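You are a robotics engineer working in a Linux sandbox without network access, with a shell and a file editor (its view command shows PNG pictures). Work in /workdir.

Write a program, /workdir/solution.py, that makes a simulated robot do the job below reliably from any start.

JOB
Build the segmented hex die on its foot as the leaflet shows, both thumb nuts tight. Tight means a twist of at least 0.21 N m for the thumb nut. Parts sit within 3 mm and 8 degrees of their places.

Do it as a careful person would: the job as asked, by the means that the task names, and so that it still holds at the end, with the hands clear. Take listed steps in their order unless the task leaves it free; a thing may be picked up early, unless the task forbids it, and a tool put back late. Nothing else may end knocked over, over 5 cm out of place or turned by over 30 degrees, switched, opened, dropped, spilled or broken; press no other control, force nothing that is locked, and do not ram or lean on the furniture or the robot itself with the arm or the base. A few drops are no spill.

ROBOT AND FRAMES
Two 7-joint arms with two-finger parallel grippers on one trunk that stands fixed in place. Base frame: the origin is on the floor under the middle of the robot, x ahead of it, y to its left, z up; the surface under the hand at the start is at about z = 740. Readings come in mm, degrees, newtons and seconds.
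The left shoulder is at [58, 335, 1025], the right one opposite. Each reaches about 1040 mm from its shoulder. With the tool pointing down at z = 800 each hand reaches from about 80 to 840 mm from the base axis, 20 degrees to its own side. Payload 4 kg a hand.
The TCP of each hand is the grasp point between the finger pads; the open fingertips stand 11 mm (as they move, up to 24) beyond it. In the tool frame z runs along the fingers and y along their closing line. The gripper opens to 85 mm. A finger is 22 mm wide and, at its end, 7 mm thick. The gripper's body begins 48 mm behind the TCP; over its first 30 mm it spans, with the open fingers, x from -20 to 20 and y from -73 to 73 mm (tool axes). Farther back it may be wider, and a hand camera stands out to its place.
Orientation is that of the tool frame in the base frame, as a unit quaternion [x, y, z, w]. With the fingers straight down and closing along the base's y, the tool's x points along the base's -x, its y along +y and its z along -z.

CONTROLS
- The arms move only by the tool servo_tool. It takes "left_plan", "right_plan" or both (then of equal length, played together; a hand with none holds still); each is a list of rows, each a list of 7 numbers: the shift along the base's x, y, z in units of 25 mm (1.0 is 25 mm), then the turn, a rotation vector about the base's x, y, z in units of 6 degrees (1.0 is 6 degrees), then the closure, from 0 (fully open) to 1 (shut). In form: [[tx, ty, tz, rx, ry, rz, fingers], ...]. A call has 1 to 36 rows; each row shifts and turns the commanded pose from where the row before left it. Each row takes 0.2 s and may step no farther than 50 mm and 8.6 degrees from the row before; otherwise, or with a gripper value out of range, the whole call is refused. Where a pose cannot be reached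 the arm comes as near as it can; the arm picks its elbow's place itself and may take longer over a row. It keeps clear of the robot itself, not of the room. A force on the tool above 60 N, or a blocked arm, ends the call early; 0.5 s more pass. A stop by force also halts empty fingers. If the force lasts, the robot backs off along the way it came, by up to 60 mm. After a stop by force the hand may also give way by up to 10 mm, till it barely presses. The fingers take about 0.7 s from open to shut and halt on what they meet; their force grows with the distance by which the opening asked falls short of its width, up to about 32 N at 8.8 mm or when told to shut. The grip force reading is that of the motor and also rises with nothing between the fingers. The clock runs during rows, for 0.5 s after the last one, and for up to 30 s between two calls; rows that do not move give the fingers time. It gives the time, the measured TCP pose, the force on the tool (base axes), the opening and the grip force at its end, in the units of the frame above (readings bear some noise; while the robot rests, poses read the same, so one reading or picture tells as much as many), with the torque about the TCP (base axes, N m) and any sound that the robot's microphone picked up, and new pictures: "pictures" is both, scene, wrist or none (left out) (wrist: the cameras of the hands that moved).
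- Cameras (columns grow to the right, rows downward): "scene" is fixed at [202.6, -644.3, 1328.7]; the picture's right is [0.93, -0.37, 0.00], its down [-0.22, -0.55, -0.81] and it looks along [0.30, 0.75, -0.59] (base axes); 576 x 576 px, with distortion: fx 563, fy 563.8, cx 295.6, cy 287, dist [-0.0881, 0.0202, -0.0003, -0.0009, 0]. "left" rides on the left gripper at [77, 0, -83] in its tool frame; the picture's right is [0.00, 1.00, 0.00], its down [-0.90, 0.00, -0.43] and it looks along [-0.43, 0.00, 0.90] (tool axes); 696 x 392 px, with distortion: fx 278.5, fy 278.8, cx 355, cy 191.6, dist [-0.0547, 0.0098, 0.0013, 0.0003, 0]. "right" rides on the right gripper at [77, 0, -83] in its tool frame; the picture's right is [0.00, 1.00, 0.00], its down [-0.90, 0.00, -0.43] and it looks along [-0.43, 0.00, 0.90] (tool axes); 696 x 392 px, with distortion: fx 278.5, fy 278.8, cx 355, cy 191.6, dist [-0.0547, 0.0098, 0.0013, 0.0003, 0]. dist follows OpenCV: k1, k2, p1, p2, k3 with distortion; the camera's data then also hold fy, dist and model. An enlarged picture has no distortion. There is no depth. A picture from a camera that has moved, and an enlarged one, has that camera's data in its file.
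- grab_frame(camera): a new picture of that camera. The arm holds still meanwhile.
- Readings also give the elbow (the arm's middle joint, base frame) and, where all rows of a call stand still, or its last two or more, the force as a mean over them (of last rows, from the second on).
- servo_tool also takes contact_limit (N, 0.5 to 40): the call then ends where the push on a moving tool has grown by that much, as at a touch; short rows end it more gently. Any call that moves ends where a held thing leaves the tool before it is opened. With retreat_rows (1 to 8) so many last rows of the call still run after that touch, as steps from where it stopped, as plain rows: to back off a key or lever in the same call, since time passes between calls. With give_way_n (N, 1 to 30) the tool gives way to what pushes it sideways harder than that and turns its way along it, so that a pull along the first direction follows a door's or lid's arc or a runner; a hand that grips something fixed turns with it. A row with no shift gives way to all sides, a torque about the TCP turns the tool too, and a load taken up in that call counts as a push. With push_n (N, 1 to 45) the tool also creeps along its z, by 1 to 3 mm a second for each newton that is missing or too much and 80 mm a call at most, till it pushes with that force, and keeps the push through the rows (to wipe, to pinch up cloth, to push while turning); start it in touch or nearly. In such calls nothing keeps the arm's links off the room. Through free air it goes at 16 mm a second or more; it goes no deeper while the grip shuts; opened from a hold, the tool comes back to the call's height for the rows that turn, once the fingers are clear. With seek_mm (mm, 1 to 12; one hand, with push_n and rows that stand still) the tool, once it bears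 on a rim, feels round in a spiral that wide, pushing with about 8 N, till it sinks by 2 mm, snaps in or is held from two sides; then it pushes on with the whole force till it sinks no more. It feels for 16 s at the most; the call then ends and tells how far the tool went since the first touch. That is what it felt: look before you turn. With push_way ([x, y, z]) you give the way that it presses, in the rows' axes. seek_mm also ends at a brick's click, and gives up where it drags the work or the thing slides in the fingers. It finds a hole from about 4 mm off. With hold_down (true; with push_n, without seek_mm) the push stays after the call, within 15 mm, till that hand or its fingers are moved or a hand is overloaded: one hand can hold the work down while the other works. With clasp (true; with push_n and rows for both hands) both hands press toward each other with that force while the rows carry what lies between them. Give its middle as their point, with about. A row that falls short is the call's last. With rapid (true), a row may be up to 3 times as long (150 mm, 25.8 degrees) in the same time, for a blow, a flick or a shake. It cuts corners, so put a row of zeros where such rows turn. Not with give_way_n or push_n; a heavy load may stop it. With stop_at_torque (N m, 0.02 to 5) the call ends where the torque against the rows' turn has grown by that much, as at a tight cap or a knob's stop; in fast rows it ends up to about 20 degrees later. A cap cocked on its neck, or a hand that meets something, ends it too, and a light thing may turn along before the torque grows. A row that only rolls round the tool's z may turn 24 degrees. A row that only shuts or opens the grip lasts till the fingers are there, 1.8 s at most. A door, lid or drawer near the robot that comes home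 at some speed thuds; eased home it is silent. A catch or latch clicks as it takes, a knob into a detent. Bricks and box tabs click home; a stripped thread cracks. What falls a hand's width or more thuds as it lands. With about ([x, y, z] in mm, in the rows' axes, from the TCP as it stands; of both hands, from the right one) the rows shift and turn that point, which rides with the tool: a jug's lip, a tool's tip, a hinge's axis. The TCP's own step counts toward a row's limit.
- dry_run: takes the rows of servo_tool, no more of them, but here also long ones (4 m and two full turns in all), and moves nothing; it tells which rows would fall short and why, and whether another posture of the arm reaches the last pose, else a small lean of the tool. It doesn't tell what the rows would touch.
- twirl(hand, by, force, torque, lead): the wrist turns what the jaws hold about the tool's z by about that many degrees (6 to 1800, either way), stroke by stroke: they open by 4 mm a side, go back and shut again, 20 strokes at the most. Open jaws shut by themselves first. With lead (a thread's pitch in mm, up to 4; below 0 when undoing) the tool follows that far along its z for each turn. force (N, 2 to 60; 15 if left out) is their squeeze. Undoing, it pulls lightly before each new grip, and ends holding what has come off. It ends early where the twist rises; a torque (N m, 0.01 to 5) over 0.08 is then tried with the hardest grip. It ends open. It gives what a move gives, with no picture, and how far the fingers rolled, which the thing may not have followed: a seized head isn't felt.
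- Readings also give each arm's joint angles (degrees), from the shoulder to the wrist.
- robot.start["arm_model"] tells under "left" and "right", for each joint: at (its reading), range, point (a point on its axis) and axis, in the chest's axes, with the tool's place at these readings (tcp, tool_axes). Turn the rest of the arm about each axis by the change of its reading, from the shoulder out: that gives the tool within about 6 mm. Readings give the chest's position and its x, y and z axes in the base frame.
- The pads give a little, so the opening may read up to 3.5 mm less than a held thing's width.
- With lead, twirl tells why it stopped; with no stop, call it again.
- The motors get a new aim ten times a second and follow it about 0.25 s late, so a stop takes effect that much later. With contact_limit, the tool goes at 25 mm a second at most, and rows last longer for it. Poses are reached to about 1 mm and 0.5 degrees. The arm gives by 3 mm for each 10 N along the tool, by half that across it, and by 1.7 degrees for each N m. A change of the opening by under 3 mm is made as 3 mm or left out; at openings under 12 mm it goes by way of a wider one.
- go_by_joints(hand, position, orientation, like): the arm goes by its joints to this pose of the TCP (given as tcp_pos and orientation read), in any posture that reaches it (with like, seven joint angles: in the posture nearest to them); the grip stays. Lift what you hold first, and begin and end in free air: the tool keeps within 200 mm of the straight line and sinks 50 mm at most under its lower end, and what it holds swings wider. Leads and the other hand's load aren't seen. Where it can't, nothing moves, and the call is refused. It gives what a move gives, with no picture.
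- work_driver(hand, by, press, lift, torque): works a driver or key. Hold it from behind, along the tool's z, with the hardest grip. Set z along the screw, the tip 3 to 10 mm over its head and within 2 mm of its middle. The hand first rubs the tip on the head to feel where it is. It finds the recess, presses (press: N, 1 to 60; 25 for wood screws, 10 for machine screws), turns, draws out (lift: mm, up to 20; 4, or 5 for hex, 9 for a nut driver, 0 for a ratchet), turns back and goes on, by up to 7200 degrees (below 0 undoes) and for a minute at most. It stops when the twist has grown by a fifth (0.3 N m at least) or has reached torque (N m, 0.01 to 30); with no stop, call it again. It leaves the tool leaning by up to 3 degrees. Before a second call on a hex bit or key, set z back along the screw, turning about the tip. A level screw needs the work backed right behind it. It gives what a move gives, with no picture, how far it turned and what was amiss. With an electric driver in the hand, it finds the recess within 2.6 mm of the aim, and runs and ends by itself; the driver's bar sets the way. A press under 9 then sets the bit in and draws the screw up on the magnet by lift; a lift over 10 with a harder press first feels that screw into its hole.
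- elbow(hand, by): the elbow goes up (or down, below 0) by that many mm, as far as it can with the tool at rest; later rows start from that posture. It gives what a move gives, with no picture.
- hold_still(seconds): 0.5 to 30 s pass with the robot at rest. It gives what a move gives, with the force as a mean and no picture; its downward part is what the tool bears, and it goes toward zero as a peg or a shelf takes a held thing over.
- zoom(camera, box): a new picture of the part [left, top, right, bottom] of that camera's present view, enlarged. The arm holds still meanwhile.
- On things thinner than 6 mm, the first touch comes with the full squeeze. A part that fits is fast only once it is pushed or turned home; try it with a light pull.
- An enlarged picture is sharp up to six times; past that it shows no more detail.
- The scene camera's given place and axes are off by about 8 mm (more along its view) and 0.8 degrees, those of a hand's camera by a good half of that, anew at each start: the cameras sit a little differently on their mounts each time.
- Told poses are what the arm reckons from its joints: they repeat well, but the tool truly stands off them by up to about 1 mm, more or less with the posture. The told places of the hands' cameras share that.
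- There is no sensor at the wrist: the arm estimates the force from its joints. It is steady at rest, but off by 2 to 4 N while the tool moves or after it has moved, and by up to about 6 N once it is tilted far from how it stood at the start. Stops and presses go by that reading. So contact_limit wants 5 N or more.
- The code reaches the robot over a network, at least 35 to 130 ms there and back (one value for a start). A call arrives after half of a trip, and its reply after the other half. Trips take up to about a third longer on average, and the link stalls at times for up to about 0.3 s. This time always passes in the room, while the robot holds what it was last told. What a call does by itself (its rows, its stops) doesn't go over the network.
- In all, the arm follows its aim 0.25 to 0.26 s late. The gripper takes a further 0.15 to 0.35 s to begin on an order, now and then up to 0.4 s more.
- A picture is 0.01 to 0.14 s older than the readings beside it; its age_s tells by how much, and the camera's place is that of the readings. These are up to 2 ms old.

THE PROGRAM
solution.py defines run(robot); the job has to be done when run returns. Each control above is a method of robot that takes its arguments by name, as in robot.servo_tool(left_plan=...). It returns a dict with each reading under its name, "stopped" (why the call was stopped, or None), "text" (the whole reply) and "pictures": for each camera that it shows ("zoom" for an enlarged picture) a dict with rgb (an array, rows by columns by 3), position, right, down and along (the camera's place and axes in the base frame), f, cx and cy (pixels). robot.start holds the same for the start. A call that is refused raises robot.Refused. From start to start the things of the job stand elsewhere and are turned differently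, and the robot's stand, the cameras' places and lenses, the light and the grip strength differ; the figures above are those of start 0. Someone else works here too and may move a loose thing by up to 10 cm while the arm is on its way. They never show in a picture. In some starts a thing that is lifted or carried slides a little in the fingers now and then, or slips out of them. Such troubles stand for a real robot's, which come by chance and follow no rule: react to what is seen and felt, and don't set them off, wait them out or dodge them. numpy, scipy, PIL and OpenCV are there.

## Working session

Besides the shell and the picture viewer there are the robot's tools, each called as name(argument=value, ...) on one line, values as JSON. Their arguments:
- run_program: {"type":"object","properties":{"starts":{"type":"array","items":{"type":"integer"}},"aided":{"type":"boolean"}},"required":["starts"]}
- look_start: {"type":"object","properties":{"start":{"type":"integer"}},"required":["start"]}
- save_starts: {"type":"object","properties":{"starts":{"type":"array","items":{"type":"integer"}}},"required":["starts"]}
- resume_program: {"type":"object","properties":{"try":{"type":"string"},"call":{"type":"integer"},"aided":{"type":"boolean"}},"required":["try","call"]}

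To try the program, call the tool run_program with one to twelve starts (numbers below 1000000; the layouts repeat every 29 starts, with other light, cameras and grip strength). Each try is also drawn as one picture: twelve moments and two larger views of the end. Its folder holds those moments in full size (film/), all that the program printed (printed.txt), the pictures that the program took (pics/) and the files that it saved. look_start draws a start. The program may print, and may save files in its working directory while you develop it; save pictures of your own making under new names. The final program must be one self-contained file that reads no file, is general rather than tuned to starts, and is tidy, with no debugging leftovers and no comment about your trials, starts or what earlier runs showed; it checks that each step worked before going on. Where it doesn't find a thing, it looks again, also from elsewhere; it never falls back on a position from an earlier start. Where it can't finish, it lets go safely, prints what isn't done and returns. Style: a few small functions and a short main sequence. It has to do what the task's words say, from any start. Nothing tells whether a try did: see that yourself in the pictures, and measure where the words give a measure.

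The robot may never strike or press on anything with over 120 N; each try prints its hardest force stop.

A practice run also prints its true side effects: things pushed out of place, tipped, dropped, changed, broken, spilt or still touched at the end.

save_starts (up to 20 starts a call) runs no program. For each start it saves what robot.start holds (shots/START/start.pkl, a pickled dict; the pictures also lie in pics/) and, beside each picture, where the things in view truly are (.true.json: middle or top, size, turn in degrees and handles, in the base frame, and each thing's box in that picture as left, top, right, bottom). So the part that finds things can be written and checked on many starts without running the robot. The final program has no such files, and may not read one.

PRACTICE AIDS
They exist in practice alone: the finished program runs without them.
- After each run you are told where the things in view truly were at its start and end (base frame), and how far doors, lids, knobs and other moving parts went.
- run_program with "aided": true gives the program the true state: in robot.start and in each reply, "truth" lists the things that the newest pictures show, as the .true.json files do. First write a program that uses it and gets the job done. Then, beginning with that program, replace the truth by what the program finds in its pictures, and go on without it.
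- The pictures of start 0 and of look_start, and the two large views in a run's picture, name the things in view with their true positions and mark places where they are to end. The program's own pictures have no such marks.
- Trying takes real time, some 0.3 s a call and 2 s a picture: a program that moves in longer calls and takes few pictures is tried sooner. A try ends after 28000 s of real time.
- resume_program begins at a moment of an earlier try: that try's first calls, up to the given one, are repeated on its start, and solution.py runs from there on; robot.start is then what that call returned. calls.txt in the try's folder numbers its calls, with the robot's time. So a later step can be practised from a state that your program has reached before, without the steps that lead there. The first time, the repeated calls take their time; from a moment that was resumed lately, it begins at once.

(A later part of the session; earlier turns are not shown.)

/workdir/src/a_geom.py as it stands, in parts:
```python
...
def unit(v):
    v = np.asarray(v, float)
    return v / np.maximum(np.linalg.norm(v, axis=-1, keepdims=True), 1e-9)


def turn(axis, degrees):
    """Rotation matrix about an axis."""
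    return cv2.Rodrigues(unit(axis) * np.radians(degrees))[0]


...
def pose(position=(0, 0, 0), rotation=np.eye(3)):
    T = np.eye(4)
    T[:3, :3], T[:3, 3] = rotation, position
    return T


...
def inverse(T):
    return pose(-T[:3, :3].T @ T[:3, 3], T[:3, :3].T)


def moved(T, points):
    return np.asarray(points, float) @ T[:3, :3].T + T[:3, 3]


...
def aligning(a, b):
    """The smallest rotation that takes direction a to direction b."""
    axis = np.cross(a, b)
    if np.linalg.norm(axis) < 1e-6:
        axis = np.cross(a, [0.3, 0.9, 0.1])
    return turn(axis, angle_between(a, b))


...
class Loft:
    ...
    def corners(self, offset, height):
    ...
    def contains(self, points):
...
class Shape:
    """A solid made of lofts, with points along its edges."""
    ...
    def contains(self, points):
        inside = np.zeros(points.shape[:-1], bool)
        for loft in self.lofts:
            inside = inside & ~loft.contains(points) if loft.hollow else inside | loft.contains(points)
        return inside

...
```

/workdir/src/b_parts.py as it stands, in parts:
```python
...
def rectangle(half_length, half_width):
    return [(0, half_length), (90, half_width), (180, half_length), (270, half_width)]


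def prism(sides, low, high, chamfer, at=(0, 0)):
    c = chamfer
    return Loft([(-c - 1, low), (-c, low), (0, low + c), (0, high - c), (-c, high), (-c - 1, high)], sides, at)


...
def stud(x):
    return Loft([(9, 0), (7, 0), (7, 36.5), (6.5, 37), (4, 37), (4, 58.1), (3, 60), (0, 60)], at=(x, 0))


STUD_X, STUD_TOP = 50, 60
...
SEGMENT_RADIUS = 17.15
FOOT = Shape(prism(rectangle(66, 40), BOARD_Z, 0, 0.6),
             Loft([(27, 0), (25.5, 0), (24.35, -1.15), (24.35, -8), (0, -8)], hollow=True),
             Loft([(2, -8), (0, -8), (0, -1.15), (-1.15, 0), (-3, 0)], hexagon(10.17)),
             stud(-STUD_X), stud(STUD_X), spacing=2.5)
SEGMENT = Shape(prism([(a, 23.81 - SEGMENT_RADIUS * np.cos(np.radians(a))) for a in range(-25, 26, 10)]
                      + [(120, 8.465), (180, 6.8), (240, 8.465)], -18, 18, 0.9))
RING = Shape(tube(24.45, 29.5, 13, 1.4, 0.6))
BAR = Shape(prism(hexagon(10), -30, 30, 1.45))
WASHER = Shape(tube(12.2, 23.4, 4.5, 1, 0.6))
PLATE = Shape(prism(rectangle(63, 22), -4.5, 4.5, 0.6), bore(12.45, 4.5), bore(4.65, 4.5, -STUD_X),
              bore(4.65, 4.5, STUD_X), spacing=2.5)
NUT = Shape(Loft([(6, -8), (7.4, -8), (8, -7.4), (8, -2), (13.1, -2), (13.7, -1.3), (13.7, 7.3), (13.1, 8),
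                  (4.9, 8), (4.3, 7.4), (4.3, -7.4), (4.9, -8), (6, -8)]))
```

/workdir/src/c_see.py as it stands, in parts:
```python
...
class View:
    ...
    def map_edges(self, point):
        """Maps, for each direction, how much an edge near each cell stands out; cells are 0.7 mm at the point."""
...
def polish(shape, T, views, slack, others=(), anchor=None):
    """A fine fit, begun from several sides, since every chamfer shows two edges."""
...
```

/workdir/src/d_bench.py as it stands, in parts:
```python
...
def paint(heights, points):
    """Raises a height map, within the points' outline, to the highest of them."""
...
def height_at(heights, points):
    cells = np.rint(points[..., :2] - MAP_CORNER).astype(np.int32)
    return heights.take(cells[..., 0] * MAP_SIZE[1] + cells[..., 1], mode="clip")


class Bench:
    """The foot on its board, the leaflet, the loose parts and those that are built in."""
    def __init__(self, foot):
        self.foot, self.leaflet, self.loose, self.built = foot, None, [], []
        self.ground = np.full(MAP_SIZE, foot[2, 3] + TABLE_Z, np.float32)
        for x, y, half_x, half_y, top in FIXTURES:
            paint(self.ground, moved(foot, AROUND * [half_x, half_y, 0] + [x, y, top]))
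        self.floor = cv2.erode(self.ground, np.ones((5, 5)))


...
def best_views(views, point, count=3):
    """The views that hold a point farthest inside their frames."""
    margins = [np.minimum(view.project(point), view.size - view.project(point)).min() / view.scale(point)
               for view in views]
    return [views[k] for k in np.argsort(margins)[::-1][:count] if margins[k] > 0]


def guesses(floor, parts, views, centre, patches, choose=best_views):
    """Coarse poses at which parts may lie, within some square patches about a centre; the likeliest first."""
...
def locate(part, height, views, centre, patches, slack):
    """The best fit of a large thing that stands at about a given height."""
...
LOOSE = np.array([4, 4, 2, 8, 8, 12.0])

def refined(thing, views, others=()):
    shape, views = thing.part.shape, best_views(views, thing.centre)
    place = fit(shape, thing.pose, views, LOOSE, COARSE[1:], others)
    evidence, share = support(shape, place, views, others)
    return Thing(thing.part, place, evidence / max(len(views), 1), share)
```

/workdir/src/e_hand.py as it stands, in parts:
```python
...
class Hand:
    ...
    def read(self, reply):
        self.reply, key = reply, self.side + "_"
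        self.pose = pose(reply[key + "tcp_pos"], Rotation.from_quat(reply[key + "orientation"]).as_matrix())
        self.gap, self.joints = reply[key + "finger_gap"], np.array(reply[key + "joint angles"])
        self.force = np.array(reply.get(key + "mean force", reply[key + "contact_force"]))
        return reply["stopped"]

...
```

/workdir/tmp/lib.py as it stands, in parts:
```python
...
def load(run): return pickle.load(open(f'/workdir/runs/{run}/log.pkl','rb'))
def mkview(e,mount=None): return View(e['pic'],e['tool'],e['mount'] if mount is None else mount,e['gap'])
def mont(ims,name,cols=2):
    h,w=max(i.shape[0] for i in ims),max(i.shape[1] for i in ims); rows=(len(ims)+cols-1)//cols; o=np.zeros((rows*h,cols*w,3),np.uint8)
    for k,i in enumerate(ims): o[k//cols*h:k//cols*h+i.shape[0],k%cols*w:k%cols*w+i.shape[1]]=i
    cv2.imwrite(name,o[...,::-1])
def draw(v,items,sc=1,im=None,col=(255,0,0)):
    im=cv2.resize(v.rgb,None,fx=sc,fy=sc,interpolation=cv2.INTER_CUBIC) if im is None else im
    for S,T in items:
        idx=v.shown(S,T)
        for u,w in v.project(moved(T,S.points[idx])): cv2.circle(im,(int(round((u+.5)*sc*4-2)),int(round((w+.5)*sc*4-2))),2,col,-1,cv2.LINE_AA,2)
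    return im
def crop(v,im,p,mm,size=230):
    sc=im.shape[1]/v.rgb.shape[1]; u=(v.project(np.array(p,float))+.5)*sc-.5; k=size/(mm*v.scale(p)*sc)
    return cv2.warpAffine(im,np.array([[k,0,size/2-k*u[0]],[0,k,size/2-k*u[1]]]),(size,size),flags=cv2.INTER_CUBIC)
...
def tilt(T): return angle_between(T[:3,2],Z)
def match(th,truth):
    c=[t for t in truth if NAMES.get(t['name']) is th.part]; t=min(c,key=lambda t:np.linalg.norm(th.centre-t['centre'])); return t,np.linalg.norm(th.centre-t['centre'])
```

View /workdir/tmp/a0.png

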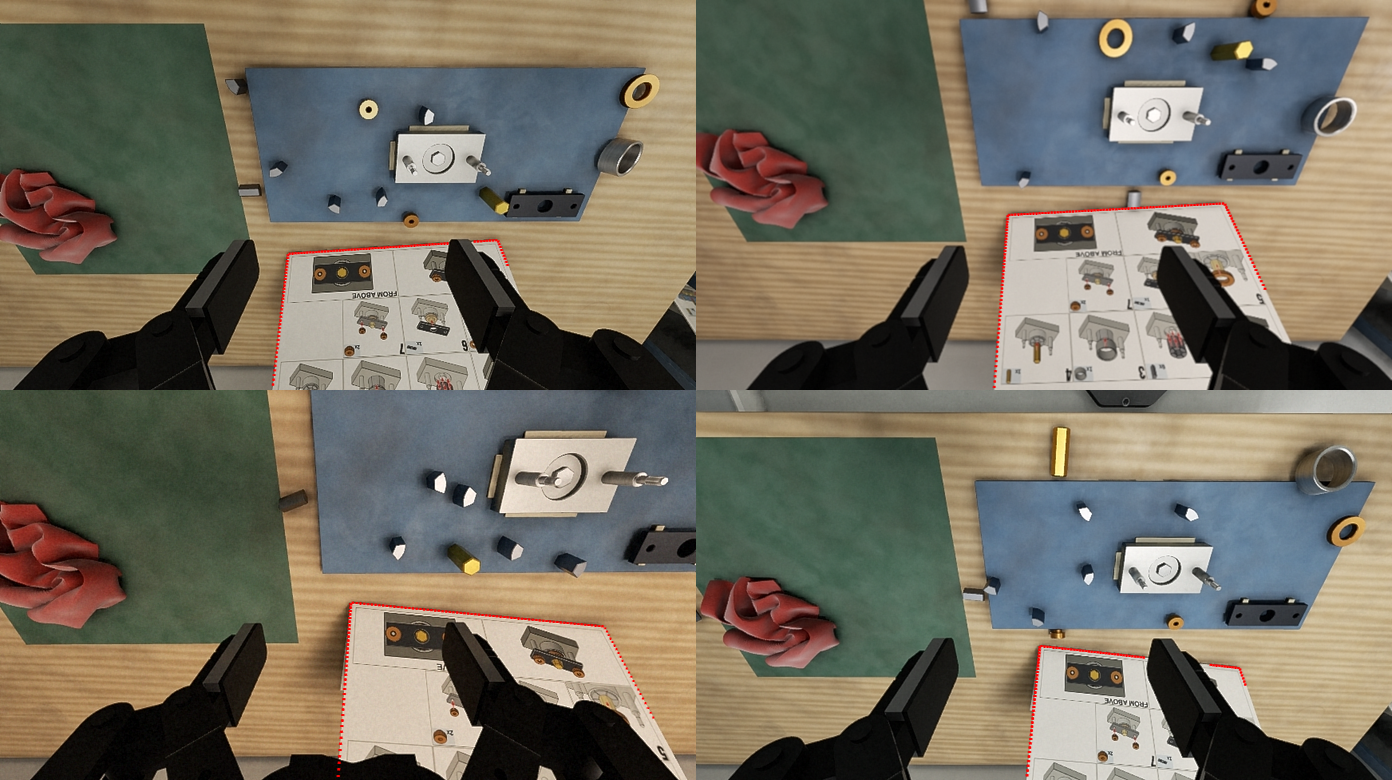

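```bash
cd /workdir && cat > src/bb_parts.py <<'EOF'
LEAFLET_HALF, LEAFLET_LEAN = np.array([148.5, 210]), 30
LEAFLET = Shape(prism(rectangle(*LEAFLET_HALF), -1, 0, 0.2), spacing=6)


class Part:
    """A kind of thing.

    stances: the ways it rests, as (its own direction that points down, the range of yaw that looks different).
    folds, flips: its symmetry about its axis, and whether it is the same upside down.
    pinches: the turns about its axis at which the jaws can hold it; the first suits building it in.
    tips: how high over its middle the fingertips may be for that, the best first.
    """

    def __init__(self, name, shape, stances, count=1, folds=1, flips=True, pinches=(0,), tips=()):
        self.name, self.shape, self.count, self.pinches, self.tips = name, shape, count, pinches, tips
        self.round, self.flips = folds > 6, flips
        self.spins = [pose(rotation=turn(Z, 360 * k / folds)) for k in range(folds)]
        self.planes = ConvexHull(shape.points).equations
        outside = np.flatnonzero(~self.encloses(shape.points, 0.3))
        outside = outside[np.unique(np.round(shape.points[outside] / 3), axis=0, return_index=True)[1]]
        self.hull, self.normals = shape.points[outside], (shape.first + shape.second)[outside]
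        self.half = shape.points[:, 2].max()
        step = np.clip(230 / shape.radius, 2, 20)
        self.rests = [[turn(Z, yaw) @ aligning(down, -Z)
                       for yaw in np.linspace(-span / 2, span / 2, max(1, round(span / step)), endpoint=False)]
                      for down, span in stances]

    def encloses(self, points, depth=1):
        return (points @ self.planes[:, :3].T + self.planes[:, 3]).max(1) < -depth

    def alike(self, T):
        """The poses that look the same as this one."""
        if self.round and abs(T[2, 2]) < 0.995:
            T = T @ pose(rotation=turn(Z, np.degrees(np.arctan2(T[2, 1], T[2, 0]))))
        ends = [T, T @ pose(rotation=turn(X, 180))] if self.flips else [T]
        return [end @ spin for end in ends for spin in self.spins]


def tipped(degrees):
    return turn(Y, degrees) @ -Z


P_FOOT = Part("foot", FOOT, [(-Z, 180)])
P_LEAFLET = Part("leaflet", LEAFLET, [(tipped(90 - LEAFLET_LEAN), 40)])
P_SEGMENT = Part("segment", SEGMENT, [(-Z, 360), (X, 180), (-X, 180), (turn(Z, 120) @ X, 360)], count=6,
                 pinches=(90, 0, 60, 120), tips=(13,))
P_RING = Part("stress ring", RING, [(-Z, 0), (tipped(20), 360), (X, 180)], folds=24, tips=(-3, 3))
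P_BAR = Part("hex bar", BAR, [(-Z, 60), (X, 180)], folds=6, pinches=(30, 0), tips=(8, 18))
P_WASHER = Part("washer", WASHER, [(-Z, 0), (tipped(25), 360), (X, 180)], folds=24, tips=(-2.8, -0.5))
P_PLATE = Part("clamp plate", PLATE, [(-Z, 180)], folds=2, tips=(-2.8,))
P_NUT = Part("thumb nut", NUT, [(-Z, 0), (Z, 0), (tipped(24), 360), (tipped(50), 360), (X, 360)], count=2,
             folds=24, flips=False, tips=(-2.5, 0.5))
PARTS = P_SEGMENT, P_RING, P_BAR, P_WASHER, P_PLATE, P_NUT

# The leaflet's order, with each place in the foot's frame.
PLACES = [(P_SEGMENT, pose(rotation=turn(Z, 60 * k)) @ pose([SEGMENT_RADIUS + 0.15, 0, 10])) for k in range(6)] + [
    (P_RING, pose([0, 0, 13])), (P_BAR, pose([0, 0, 30])), (P_WASHER, pose([0, 0, 32.5])),
    (P_PLATE, pose([0, 0, 41.5])), (P_NUT, pose([-STUD_X, 0, 54])), (P_NUT, pose([STUD_X, 0, 54]))]
EOF
python3 - <<'EOF'
s=open('/workdir/src/d_bench.py').read()
s=s.replace('''        self.floor = cv2.erode(self.ground, np.ones((5, 5)))
''','''
    def stand_leaflet(self, panel):
        """Takes the leaflet, and the room behind its front, as a part of the ground."""
        self.leaflet = panel
        for x in np.arange(-LEAFLET_HALF[0], LEAFLET_HALF[0], 2):
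            edge = moved(panel, [[x, LEAFLET_HALF[1] + 3, 2], [x, -LEAFLET_HALF[1] - 3, 2]])
            paint(self.ground, np.r_[edge, edge - 200 * unit(panel[:3, 2] * [1, 1, 0])])

    def heights(self, things):
        heights = self.ground.copy()
        for x in (-STUD_X, STUD_X):
            paint(heights, moved(self.foot, stud(x).corners(7, 37)))
            paint(heights, moved(self.foot, stud(x).corners(4.5, STUD_TOP)))
        for thing in things:
            paint(heights, thing.hull)
        return heights

    def obstacles(self, but=None):
        return self.heights([thing for thing in self.loose + self.built if thing is not but])

    def identify(self, views, centre, patches):
        """Finds the loose parts within some patches about a centre, in place of those known there."""
        for view in views:
            view.map_edges(centre)
        def inside(thing):
            return (np.abs(thing.centre - centre)[:2] < np.array(patches) * 36).all() and best_views(views, thing.centre)

        known = [thing for thing in self.loose if not inside(thing)] + self.built
        floor = cv2.erode(self.heights(self.built), np.ones((5, 5)))
        floor[floor > self.foot[2, 3] + 47] = self.foot[2, 3]
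        hiding = [(FOOT, self.foot)] + [(thing.part.shape, thing.pose) for thing in self.built]
        trials = [refined(guess, views, hiding) for guess in guesses(floor, PARTS, views, centre, patches)
                  if guess.evidence > 0.4 * guess.part.shape.radius and self.has_room(guess, 4)]
        found = []
        for thing in sorted(trials, key=lambda trial: -trial.evidence):
            if (thing.share > 0.42 and self.has_room(thing, 3) and not any(map(thing.overlaps, found + self.built))):
                found.append(thing)
        self.loose = [thing for thing in known if thing not in self.built and not any(map(thing.overlaps, found))] + found
        return found

    def has_room(self, thing, slack):
        """Whether a pose keeps out of the foot, the board and the leaflet."""
        core = thing.centre + (thing.hull - thing.centre) * 0.8
        over_pocket = np.linalg.norm((core - self.foot[:3, 3])[:, :2], axis=1) < 24
        return (core[:, 2] + slack + 8 * over_pocket > height_at(self.ground, core)).all() \\
            and not FOOT.contains(moved(inverse(self.foot), thing.centre + [0, 0, slack]))
''')
s=s.replace('''def refined(thing, views, others=()):
    shape, views = thing.part.shape, best_views(views, thing.centre)
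''','''def refined(thing, views, others=()):
    shape, views = thing.part.shape, best_views(views, thing.centre)
    others = [(other, T) for other, T in others if np.linalg.norm(T[:3, 3] - thing.centre) < other.radius + 60]
''')
open('/workdir/src/d_bench.py','w').write(s)
EOF
cat > tmp/t7.py <<'EOF'
exec(open('tmp/lib.py').read())
MO=pickle.load(open('tmp/mounts.pkl','rb')); ims=[]
for st in map(int,sys.argv[1:]):
    L=load(f'007_start{st}'); truth=L[-1]['things']; F=MO[st,'right'][1]; t0=time.time(); B=Bench(F)
    V=[mkview(e,MO[st,e['side']][0]) for e in L if e['tag']=='over' or e['tag']=='sur' and e['vantage']==1]
    for v in V: v.map_edges(F[:3,3])
    f=locate(P_LEAFLET,745,V,F[:3,3]+[270,0,100],(2,5),np.array([10,10,2,1,1,5.])); B.stand_leaflet(f.pose)
    V=[mkview(e,MO[st,e['side']][0]) for e in L if e['tag']=='sur']
    fo=B.identify(V,F[:3,3]-[0,0,20],(6,11)); out=[]
    for b in fo:
        t,d=match(b,truth); out.append(('%s%d s%.2f'%(b.part.name[:3],tilt(b.pose),b.share)) if d<3.2 and min(abs(tilt(b.pose)-t['tilt']),abs(180-tilt(b.pose)-t['tilt']) if b.part.flips else 99)<6 else '**%s %s t%d/%d d%.1f e%.0f s%.2f**'%(b.part.name[:3],b.centre-F[:3,3],tilt(b.pose),t['tilt'],d,b.evidence,b.share))
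    print(st,len(fo),'%.0fs'%(time.time()-t0),', '.join(out))
    C=[e for e in L if e['tag']=='close']; t0=time.time(); out=[]
    for a,b in zip(C[::2],C[1::2]):
        V=[mkview(e,MO[st,e['side']][0]) for e in (a,b)]; t=a['thing']; c=np.array(t['centre'])
        fo=B.identify(V,c+[2,-2,0],(1,1))
        for b in fo:
            t,d=match(b,truth)
            if d<3:
                T,sc=polish(b.part.shape,b.pose,V,LOOSE); out.append('%s %s t%.1f/%d s%.2f>%.2f'%(b.part.name[:3],T[:3,3]-t['centre'],tilt(T),t['tilt'],b.share,sc[1]))
            else: out.append('**%s %s e%.0f s%.2f**'%(b.part.name,b.centre-F[:3,3],b.evidence,b.share))
        if not fo: out.append('**none %s**'%t['name'])
    print('   ','%.0fs'%(time.time()-t0),len(B.loose),', '.join(out))
EOF
python3 tmp/t7.py 0 1 4 5 > tmp/o8.txt & python3 tmp/t7.py 6 8 12 17 > tmp/o17.txt; wait; cat tmp/o8.txt tmp/o17.txt
```

```text
0 12 27s cla0 s0.63, str21 s0.69, was1 s0.73, thu1 s0.72, thu0 s0.73, hex0 s0.72, seg90 s0.69, seg0 s0.68, seg0 s0.64, seg0 s0.62, seg0 s0.61, seg3 s0.55
    6s 12 seg [ 0.5   0.11 -0.3 ] t89.5/90 s0.77>0.77, seg [-0.03  0.24  0.18] t0.1/0 s0.81>0.81, seg [ 0.18  0.53 -0.11] t0.2/0 s0.74>0.75, seg [-0.15  0.36 -0.21] t0.1/0 s0.74>0.74, thu [-0.44  0.34 -0.1 ] t0.8/0 s0.61>0.62, seg [-0.3   0.25 -0.14] t0.1/0 s0.71>0.72, thu [-0.55  0.4  -0.27] t0.9/0 s0.61>0.61, seg [-0.39  0.16  0.09] t0.1/0 s0.65>0.66, hex [0.52 0.07 0.4 ] t0.0/0 s0.70>0.70, cla [0.45 0.08 0.59] t0.6/0 s0.65>0.66, was [0.46 0.21 0.79] t1.2/0 s0.64>0.65, str [ 0.32  0.52 -0.38] t21.3/21 s0.73>0.73
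1 12 24s cla0 s0.57, str0 s0.60, was0 s0.70, thu1 s0.62, thu21 s0.59, seg89 s0.66, hex0 s0.55, seg0 s0.62, seg1 s0.59, seg0 s0.59, seg0 s0.56, seg91 s0.43
    6s 12 seg [-0.48  0.85 -0.01] t0.1/0 s0.69>0.69, seg [-0.62 -0.35  0.48] t0.2/0 s0.73>0.73, was [-0.72  0.07  1.11] t0.9/0 s0.66>0.66, **segment [159.43  -0.32 -25.26] e41 s0.48**, seg [-0.77 -0.09 -0.95] t0.2/0 s0.59>0.59, thu [-0.49 -0.38 -0.74] t0.1/0 s0.55>0.55, hex [-0.74 -0.29 -0.76] t0.1/0 s0.66>0.66, thu [-0.99 -0.17 -0.13] t21.7/23 s0.57>0.58, seg [-0.73 -0.5  -0.1 ] t0.1/0 s0.68>0.68, cla [-0.61 -0.43 -1.02] t0.6/0 s0.58>0.58, str [-0.35 -0.58 -0.69] t0.1/0 s0.70>0.71
4 13 26s cla0 s0.59, str0 s0.61, was0 s0.73, thu0 s0.72, hex0 s0.64, seg89 s0.63, seg0 s0.64, seg0 s0.59, seg0 s0.60, seg0 s0.58, thu90 s0.50, seg0 s0.59, **thu [209.95 -97.55  17.75] t5/0 d340.6 e21 s0.43**
    6s 13 seg [-0.05  0.    0.29] t89.8/90 s0.61>0.61, seg [ 0.74  0.23 -0.96] t0.3/0 s0.66>0.67, seg [0.61 0.09 0.05] t0.2/0 s0.69>0.69, seg [ 0.54 -0.16 -1.18] t0.2/0 s0.67>0.67, seg [ 0.64 -0.52 -0.7 ] t0.3/0 s0.68>0.68, hex [ 0.79 -0.25 -0.82] t0.2/0 s0.60>0.60, thu [ 0.22 -0.11  0.02] t0.7/0 s0.59>0.60, seg [ 0.7  -0.57 -0.46] t0.2/0 s0.67>0.67, seg [ 0.04  0.47 -0.14] t0.1/0 s0.63>0.63, str [ 0.1   0.33 -0.08] t0.3/0 s0.63>0.64, cla [-0.1   0.52  0.14] t1.1/0 s0.54>0.55, thu [ 0.67  0.66 -0.15] t90.0/90 s0.52>0.52, was [0.02 0.3  0.65] t0.3/0 s0.59>0.59
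5 14 21s cla0 s0.64, str17 s0.65, **was [-59.04 276.37 -19.61] t9/0 d0.4 e255 s0.77**, hex90 s0.82, **str [ 79.36 279.58   6.4 ] t88/18 d237.9 e116 s0.59**, seg90 s0.71, thu1 s0.70, seg0 s0.65, seg0 s0.67, seg0 s0.68, thu58 s0.62, seg0 s0.63, seg0 s0.65, **thu [212.78 122.67  -9.14] t55/0 d132.5 e45 s0.44**
    6s 14 seg [-0.89 -0.87 -0.06] t90.8/90 s0.74>0.74, seg [ 0.15 -0.3   0.12] t0.2/0 s0.76>0.76, **segment [  61.09 -310.84  -29.23] e48 s0.45**, seg [-0.18  0.03  0.3 ] t0.3/0 s0.77>0.78, hex [-0.56 -0.1  -0.32] t90.1/90 s0.75>0.76, thu [ 0.31 -0.7   0.63] t57.5/57 s0.66>0.66, seg [-0.03 -0.58 -0.  ] t0.2/0 s0.75>0.77, seg [-0.21 -0.05  0.26] t0.4/0 s0.75>0.75, seg [0.08 1.04 0.2 ] t0.1/0 s0.66>0.66, str [-0.38  0.73  0.34] t17.5/18 s0.59>0.59, cla [-0.2   0.77  1.2 ] t0.7/0 s0.55>0.56, was [-0.19  0.92  0.93] t1.2/0 s0.59>0.59
6 13 27s cla0 s0.65, str0 s0.63, was24 s0.71, thu2 s0.69, thu22 s0.66, hex0 s0.60, seg0 s0.63, seg0 s0.58, seg0 s0.62, seg0 s0.61, seg0 s0.59, seg1 s0.58, **thu [185.21   7.79 -14.38] t50/0 d267.9 e58 s0.49**
    6s 13 seg [-0.81  0.64  0.31] t0.7/0 s0.57>0.58, seg [-1.32  0.28 -0.63] t0.3/0 s0.56>0.57, hex [-1.    0.37 -0.3 ] t0.1/0 s0.65>0.65, seg [-0.96 -0.15 -0.7 ] t0.3/0 s0.61>0.61, thu [-0.83 -0.19  0.67] t0.1/0 s0.58>0.58, seg [-1.24 -0.3  -0.25] t0.5/0 s0.64>0.65, seg [-1.2   0.07 -0.73] t0.3/0 s0.60>0.60, seg [-0.02  0.12  0.22] t0.4/0 s0.58>0.59, str [0.04 0.07 0.27] t0.0/0 s0.68>0.68, cla [0.07 0.   0.42] t1.0/0 s0.58>0.58, was [-0.12  0.04 -0.27] t24.4/25 s0.68>0.68, thu [0.2  0.23 0.29] t22.1/23 s0.60>0.60
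8 13 25s cla1 s0.60, str0 s0.63, was0 s0.72, thu179 s0.68, **was [-0.69 -0.13 -1.08] t10/0 d167.9 e105 s0.45**, seg88 s0.67, hex0 s0.57, seg0 s0.65, thu89 s0.55, seg0 s0.66, seg0 s0.64, seg90 s0.59, seg0 s0.58
    6s 13 seg [0.07 1.53 0.13] t89.7/90 s0.69>0.69, hex [-0.41  1.14  0.18] t0.2/0 s0.63>0.64, seg [-0.31  0.88 -0.31] t0.2/0 s0.66>0.66, seg [-0.78  0.59  0.64] t90.1/90 s0.71>0.71, seg [-0.42  1.17 -0.48] t0.2/0 s0.65>0.66, seg [-0.47  1.    1.15] t0.4/0 s0.73>0.74, seg [ 0.46  0.85 -0.01] t0.1/0 s0.68>0.68, str [0.52 0.2  0.77] t0.2/0 s0.61>0.61, was [0.96 0.69 1.11] t0.3/0 s0.60>0.61, thu [0.61 0.45 0.58] t178.7/180 s0.60>0.60, cla [0.44 0.88 0.61] t1.0/0 s0.60>0.60, thu [ 0.07 -0.21  0.8 ] t89.3/90 s0.53>0.54
12 14 25s cla0 s0.65, str0 s0.65, was0 s0.64, hex89 s0.74, thu0 s0.75, thu45 s0.68, seg0 s0.67, seg91 s0.57, seg90 s0.65, seg0 s0.59, seg0 s0.59, **thu [189.49  10.32 -15.98] t51/0 d110.0 e57 s0.51**, seg0 s0.53, **thu [193.58 -23.11 -17.07] t52/0 d117.1 e46 s0.47**
    7s 14 hex [-0.15  0.47 -1.  ] t89.7/90 s0.72>0.72, seg [ 0.09  0.04 -1.14] t0.2/0 s0.70>0.70, seg [-0.06  0.57 -1.03] t0.1/0 s0.74>0.73, seg [ 0.54  0.44 -0.54] t90.3/90 s0.77>0.77, was [-0.02  0.23 -0.24] t1.0/0 s0.64>0.65, seg [ 0.19 -0.24 -1.17] t0.1/0 s0.70>0.71, thu [0.66 0.58 0.69] t0.3/0 s0.60>0.60, seg [ 0.4  -0.11  1.46] t89.9/90 s0.80>0.80, seg [0.67 0.62 1.08] t0.3/0 s0.73>0.74, str [0.6  0.35 0.71] t0.1/0 s0.76>0.76, cla [0.57 0.52 1.21] t0.8/0 s0.64>0.65, thu [0.52 0.07 0.58] t45.5/45 s0.70>0.71
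17 15 25s cla1 s0.61, str0 s0.59, was28 s0.52, thu1 s0.72, hex0 s0.70, thu46 s0.58, seg88 s0.71, seg0 s0.67, seg0 s0.66, seg0 s0.64, seg0 s0.54, **thu [209.73 246.17   9.6 ] t49/45 d380.3 e59 s0.53**, seg0 s0.62, **thu [172.1  -15.   -13.58] t53/0 d282.7 e42 s0.44**, **thu [176.    20.09 -15.25] t55/0 d289.3 e38 s0.44**
    6s 15 seg [ 0.23  0.36 -0.37] t0.2/0 s0.78>0.78, seg [ 0.36 -0.1  -0.36] t0.1/0 s0.72>0.73, seg [ 0.1   0.27 -0.84] t90.3/90 s0.75>0.75, seg [ 0.63 -0.16 -1.08] t0.0/0 s0.70>0.69, hex [ 0.35  0.34 -0.55] t0.1/0 s0.71>0.71, thu [ 0.42  0.06 -0.2 ] t0.7/0 s0.61>0.61, seg [0.47 0.65 0.29] t0.1/0 s0.62>0.62, was [0.1  0.84 0.29] t29.7/30 s0.67>0.67, thu [-0.14  0.38  0.37] t45.8/45 s0.64>0.65, seg [-0.24  1.03  0.46] t0.2/0 s0.61>0.61, cla [-0.22  0.92  0.49] t0.7/0 s0.56>0.57, str [-0.2   0.85  0.17] t0.2/0 s0.64>0.64
```

```bash
cd /workdir && cat > tmp/t8.py <<'EOF'
exec(open('tmp/lib.py').read())
MO=pickle.load(open('tmp/mounts.pkl','rb')); ims=[]
st=1;L=load(f'007_start{st}'); F=MO[st,'right'][1]; B=Bench(F)
C=[e for e in L if e['tag']=='close' and e['thing']['centre'][0]==566]
V=[mkview(e,MO[st,e['side']][0]) for e in C]; c=np.array(C[0]['thing']['centre']); print(C[0]['thing'])
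for v in V: v.map_edges(c)
G=guesses(cv2.erode(B.ground,np.ones((5,5))),[P_SEGMENT],V,c,(1,1))
for g in G[:6]:
    r=refined(g,V); print(g.centre-c,g.pose[2,:3],'%.0f'%g.evidence,'->',r.centre-c,r.pose[2,:3],'%.0f %.2f'%(r.evidence,r.share))
for v in V: ims+=[crop(v,v.rgb,c,70,400),crop(v,draw(v,[(SEGMENT,refined(G[0],V).pose)],2),c,70,400)]
mont(ims,'tmp/a.png',4)
EOF
python3 tmp/t8.py
```

```text
{'name': 'carbide segment', 'centre': [566.0, -41.0, 747.0], 'size': [14.0, 24.0, 36.0], 'yaw': -54.0, 'tilt': 90, 'foot_top_z': [740.0, 753.0]}
[-1.5  1.5 -0.2] [1. 0. 0.] 18 -> [-1.2   0.14 -0.14] [ 1.   -0.04  0.  ] 81 0.70
[-1.5  -1.5  -0.25] [-1.  0.  0.] 17 -> [-1.33 -0.26  0.58] [-0.99 -0.15 -0.04] 30 0.37
[-1.5   1.5   1.47] [ 0.5  -0.87 -0.  ] 15 -> [-1.54  2.18 -1.04] [ 0.5  -0.86  0.05] 12 0.31
[  7.5  -31.5   -0.25] [-1.  0.  0.] 9 -> [  7.26 -31.14  -1.66] [-0.97  0.12  0.19] -9 0.21
[  1.5  -16.5   -0.25] [-1.  0.  0.] 8 -> [  1.24 -16.11  -4.81] [-0.98  0.2  -0.03] 14 0.31
```

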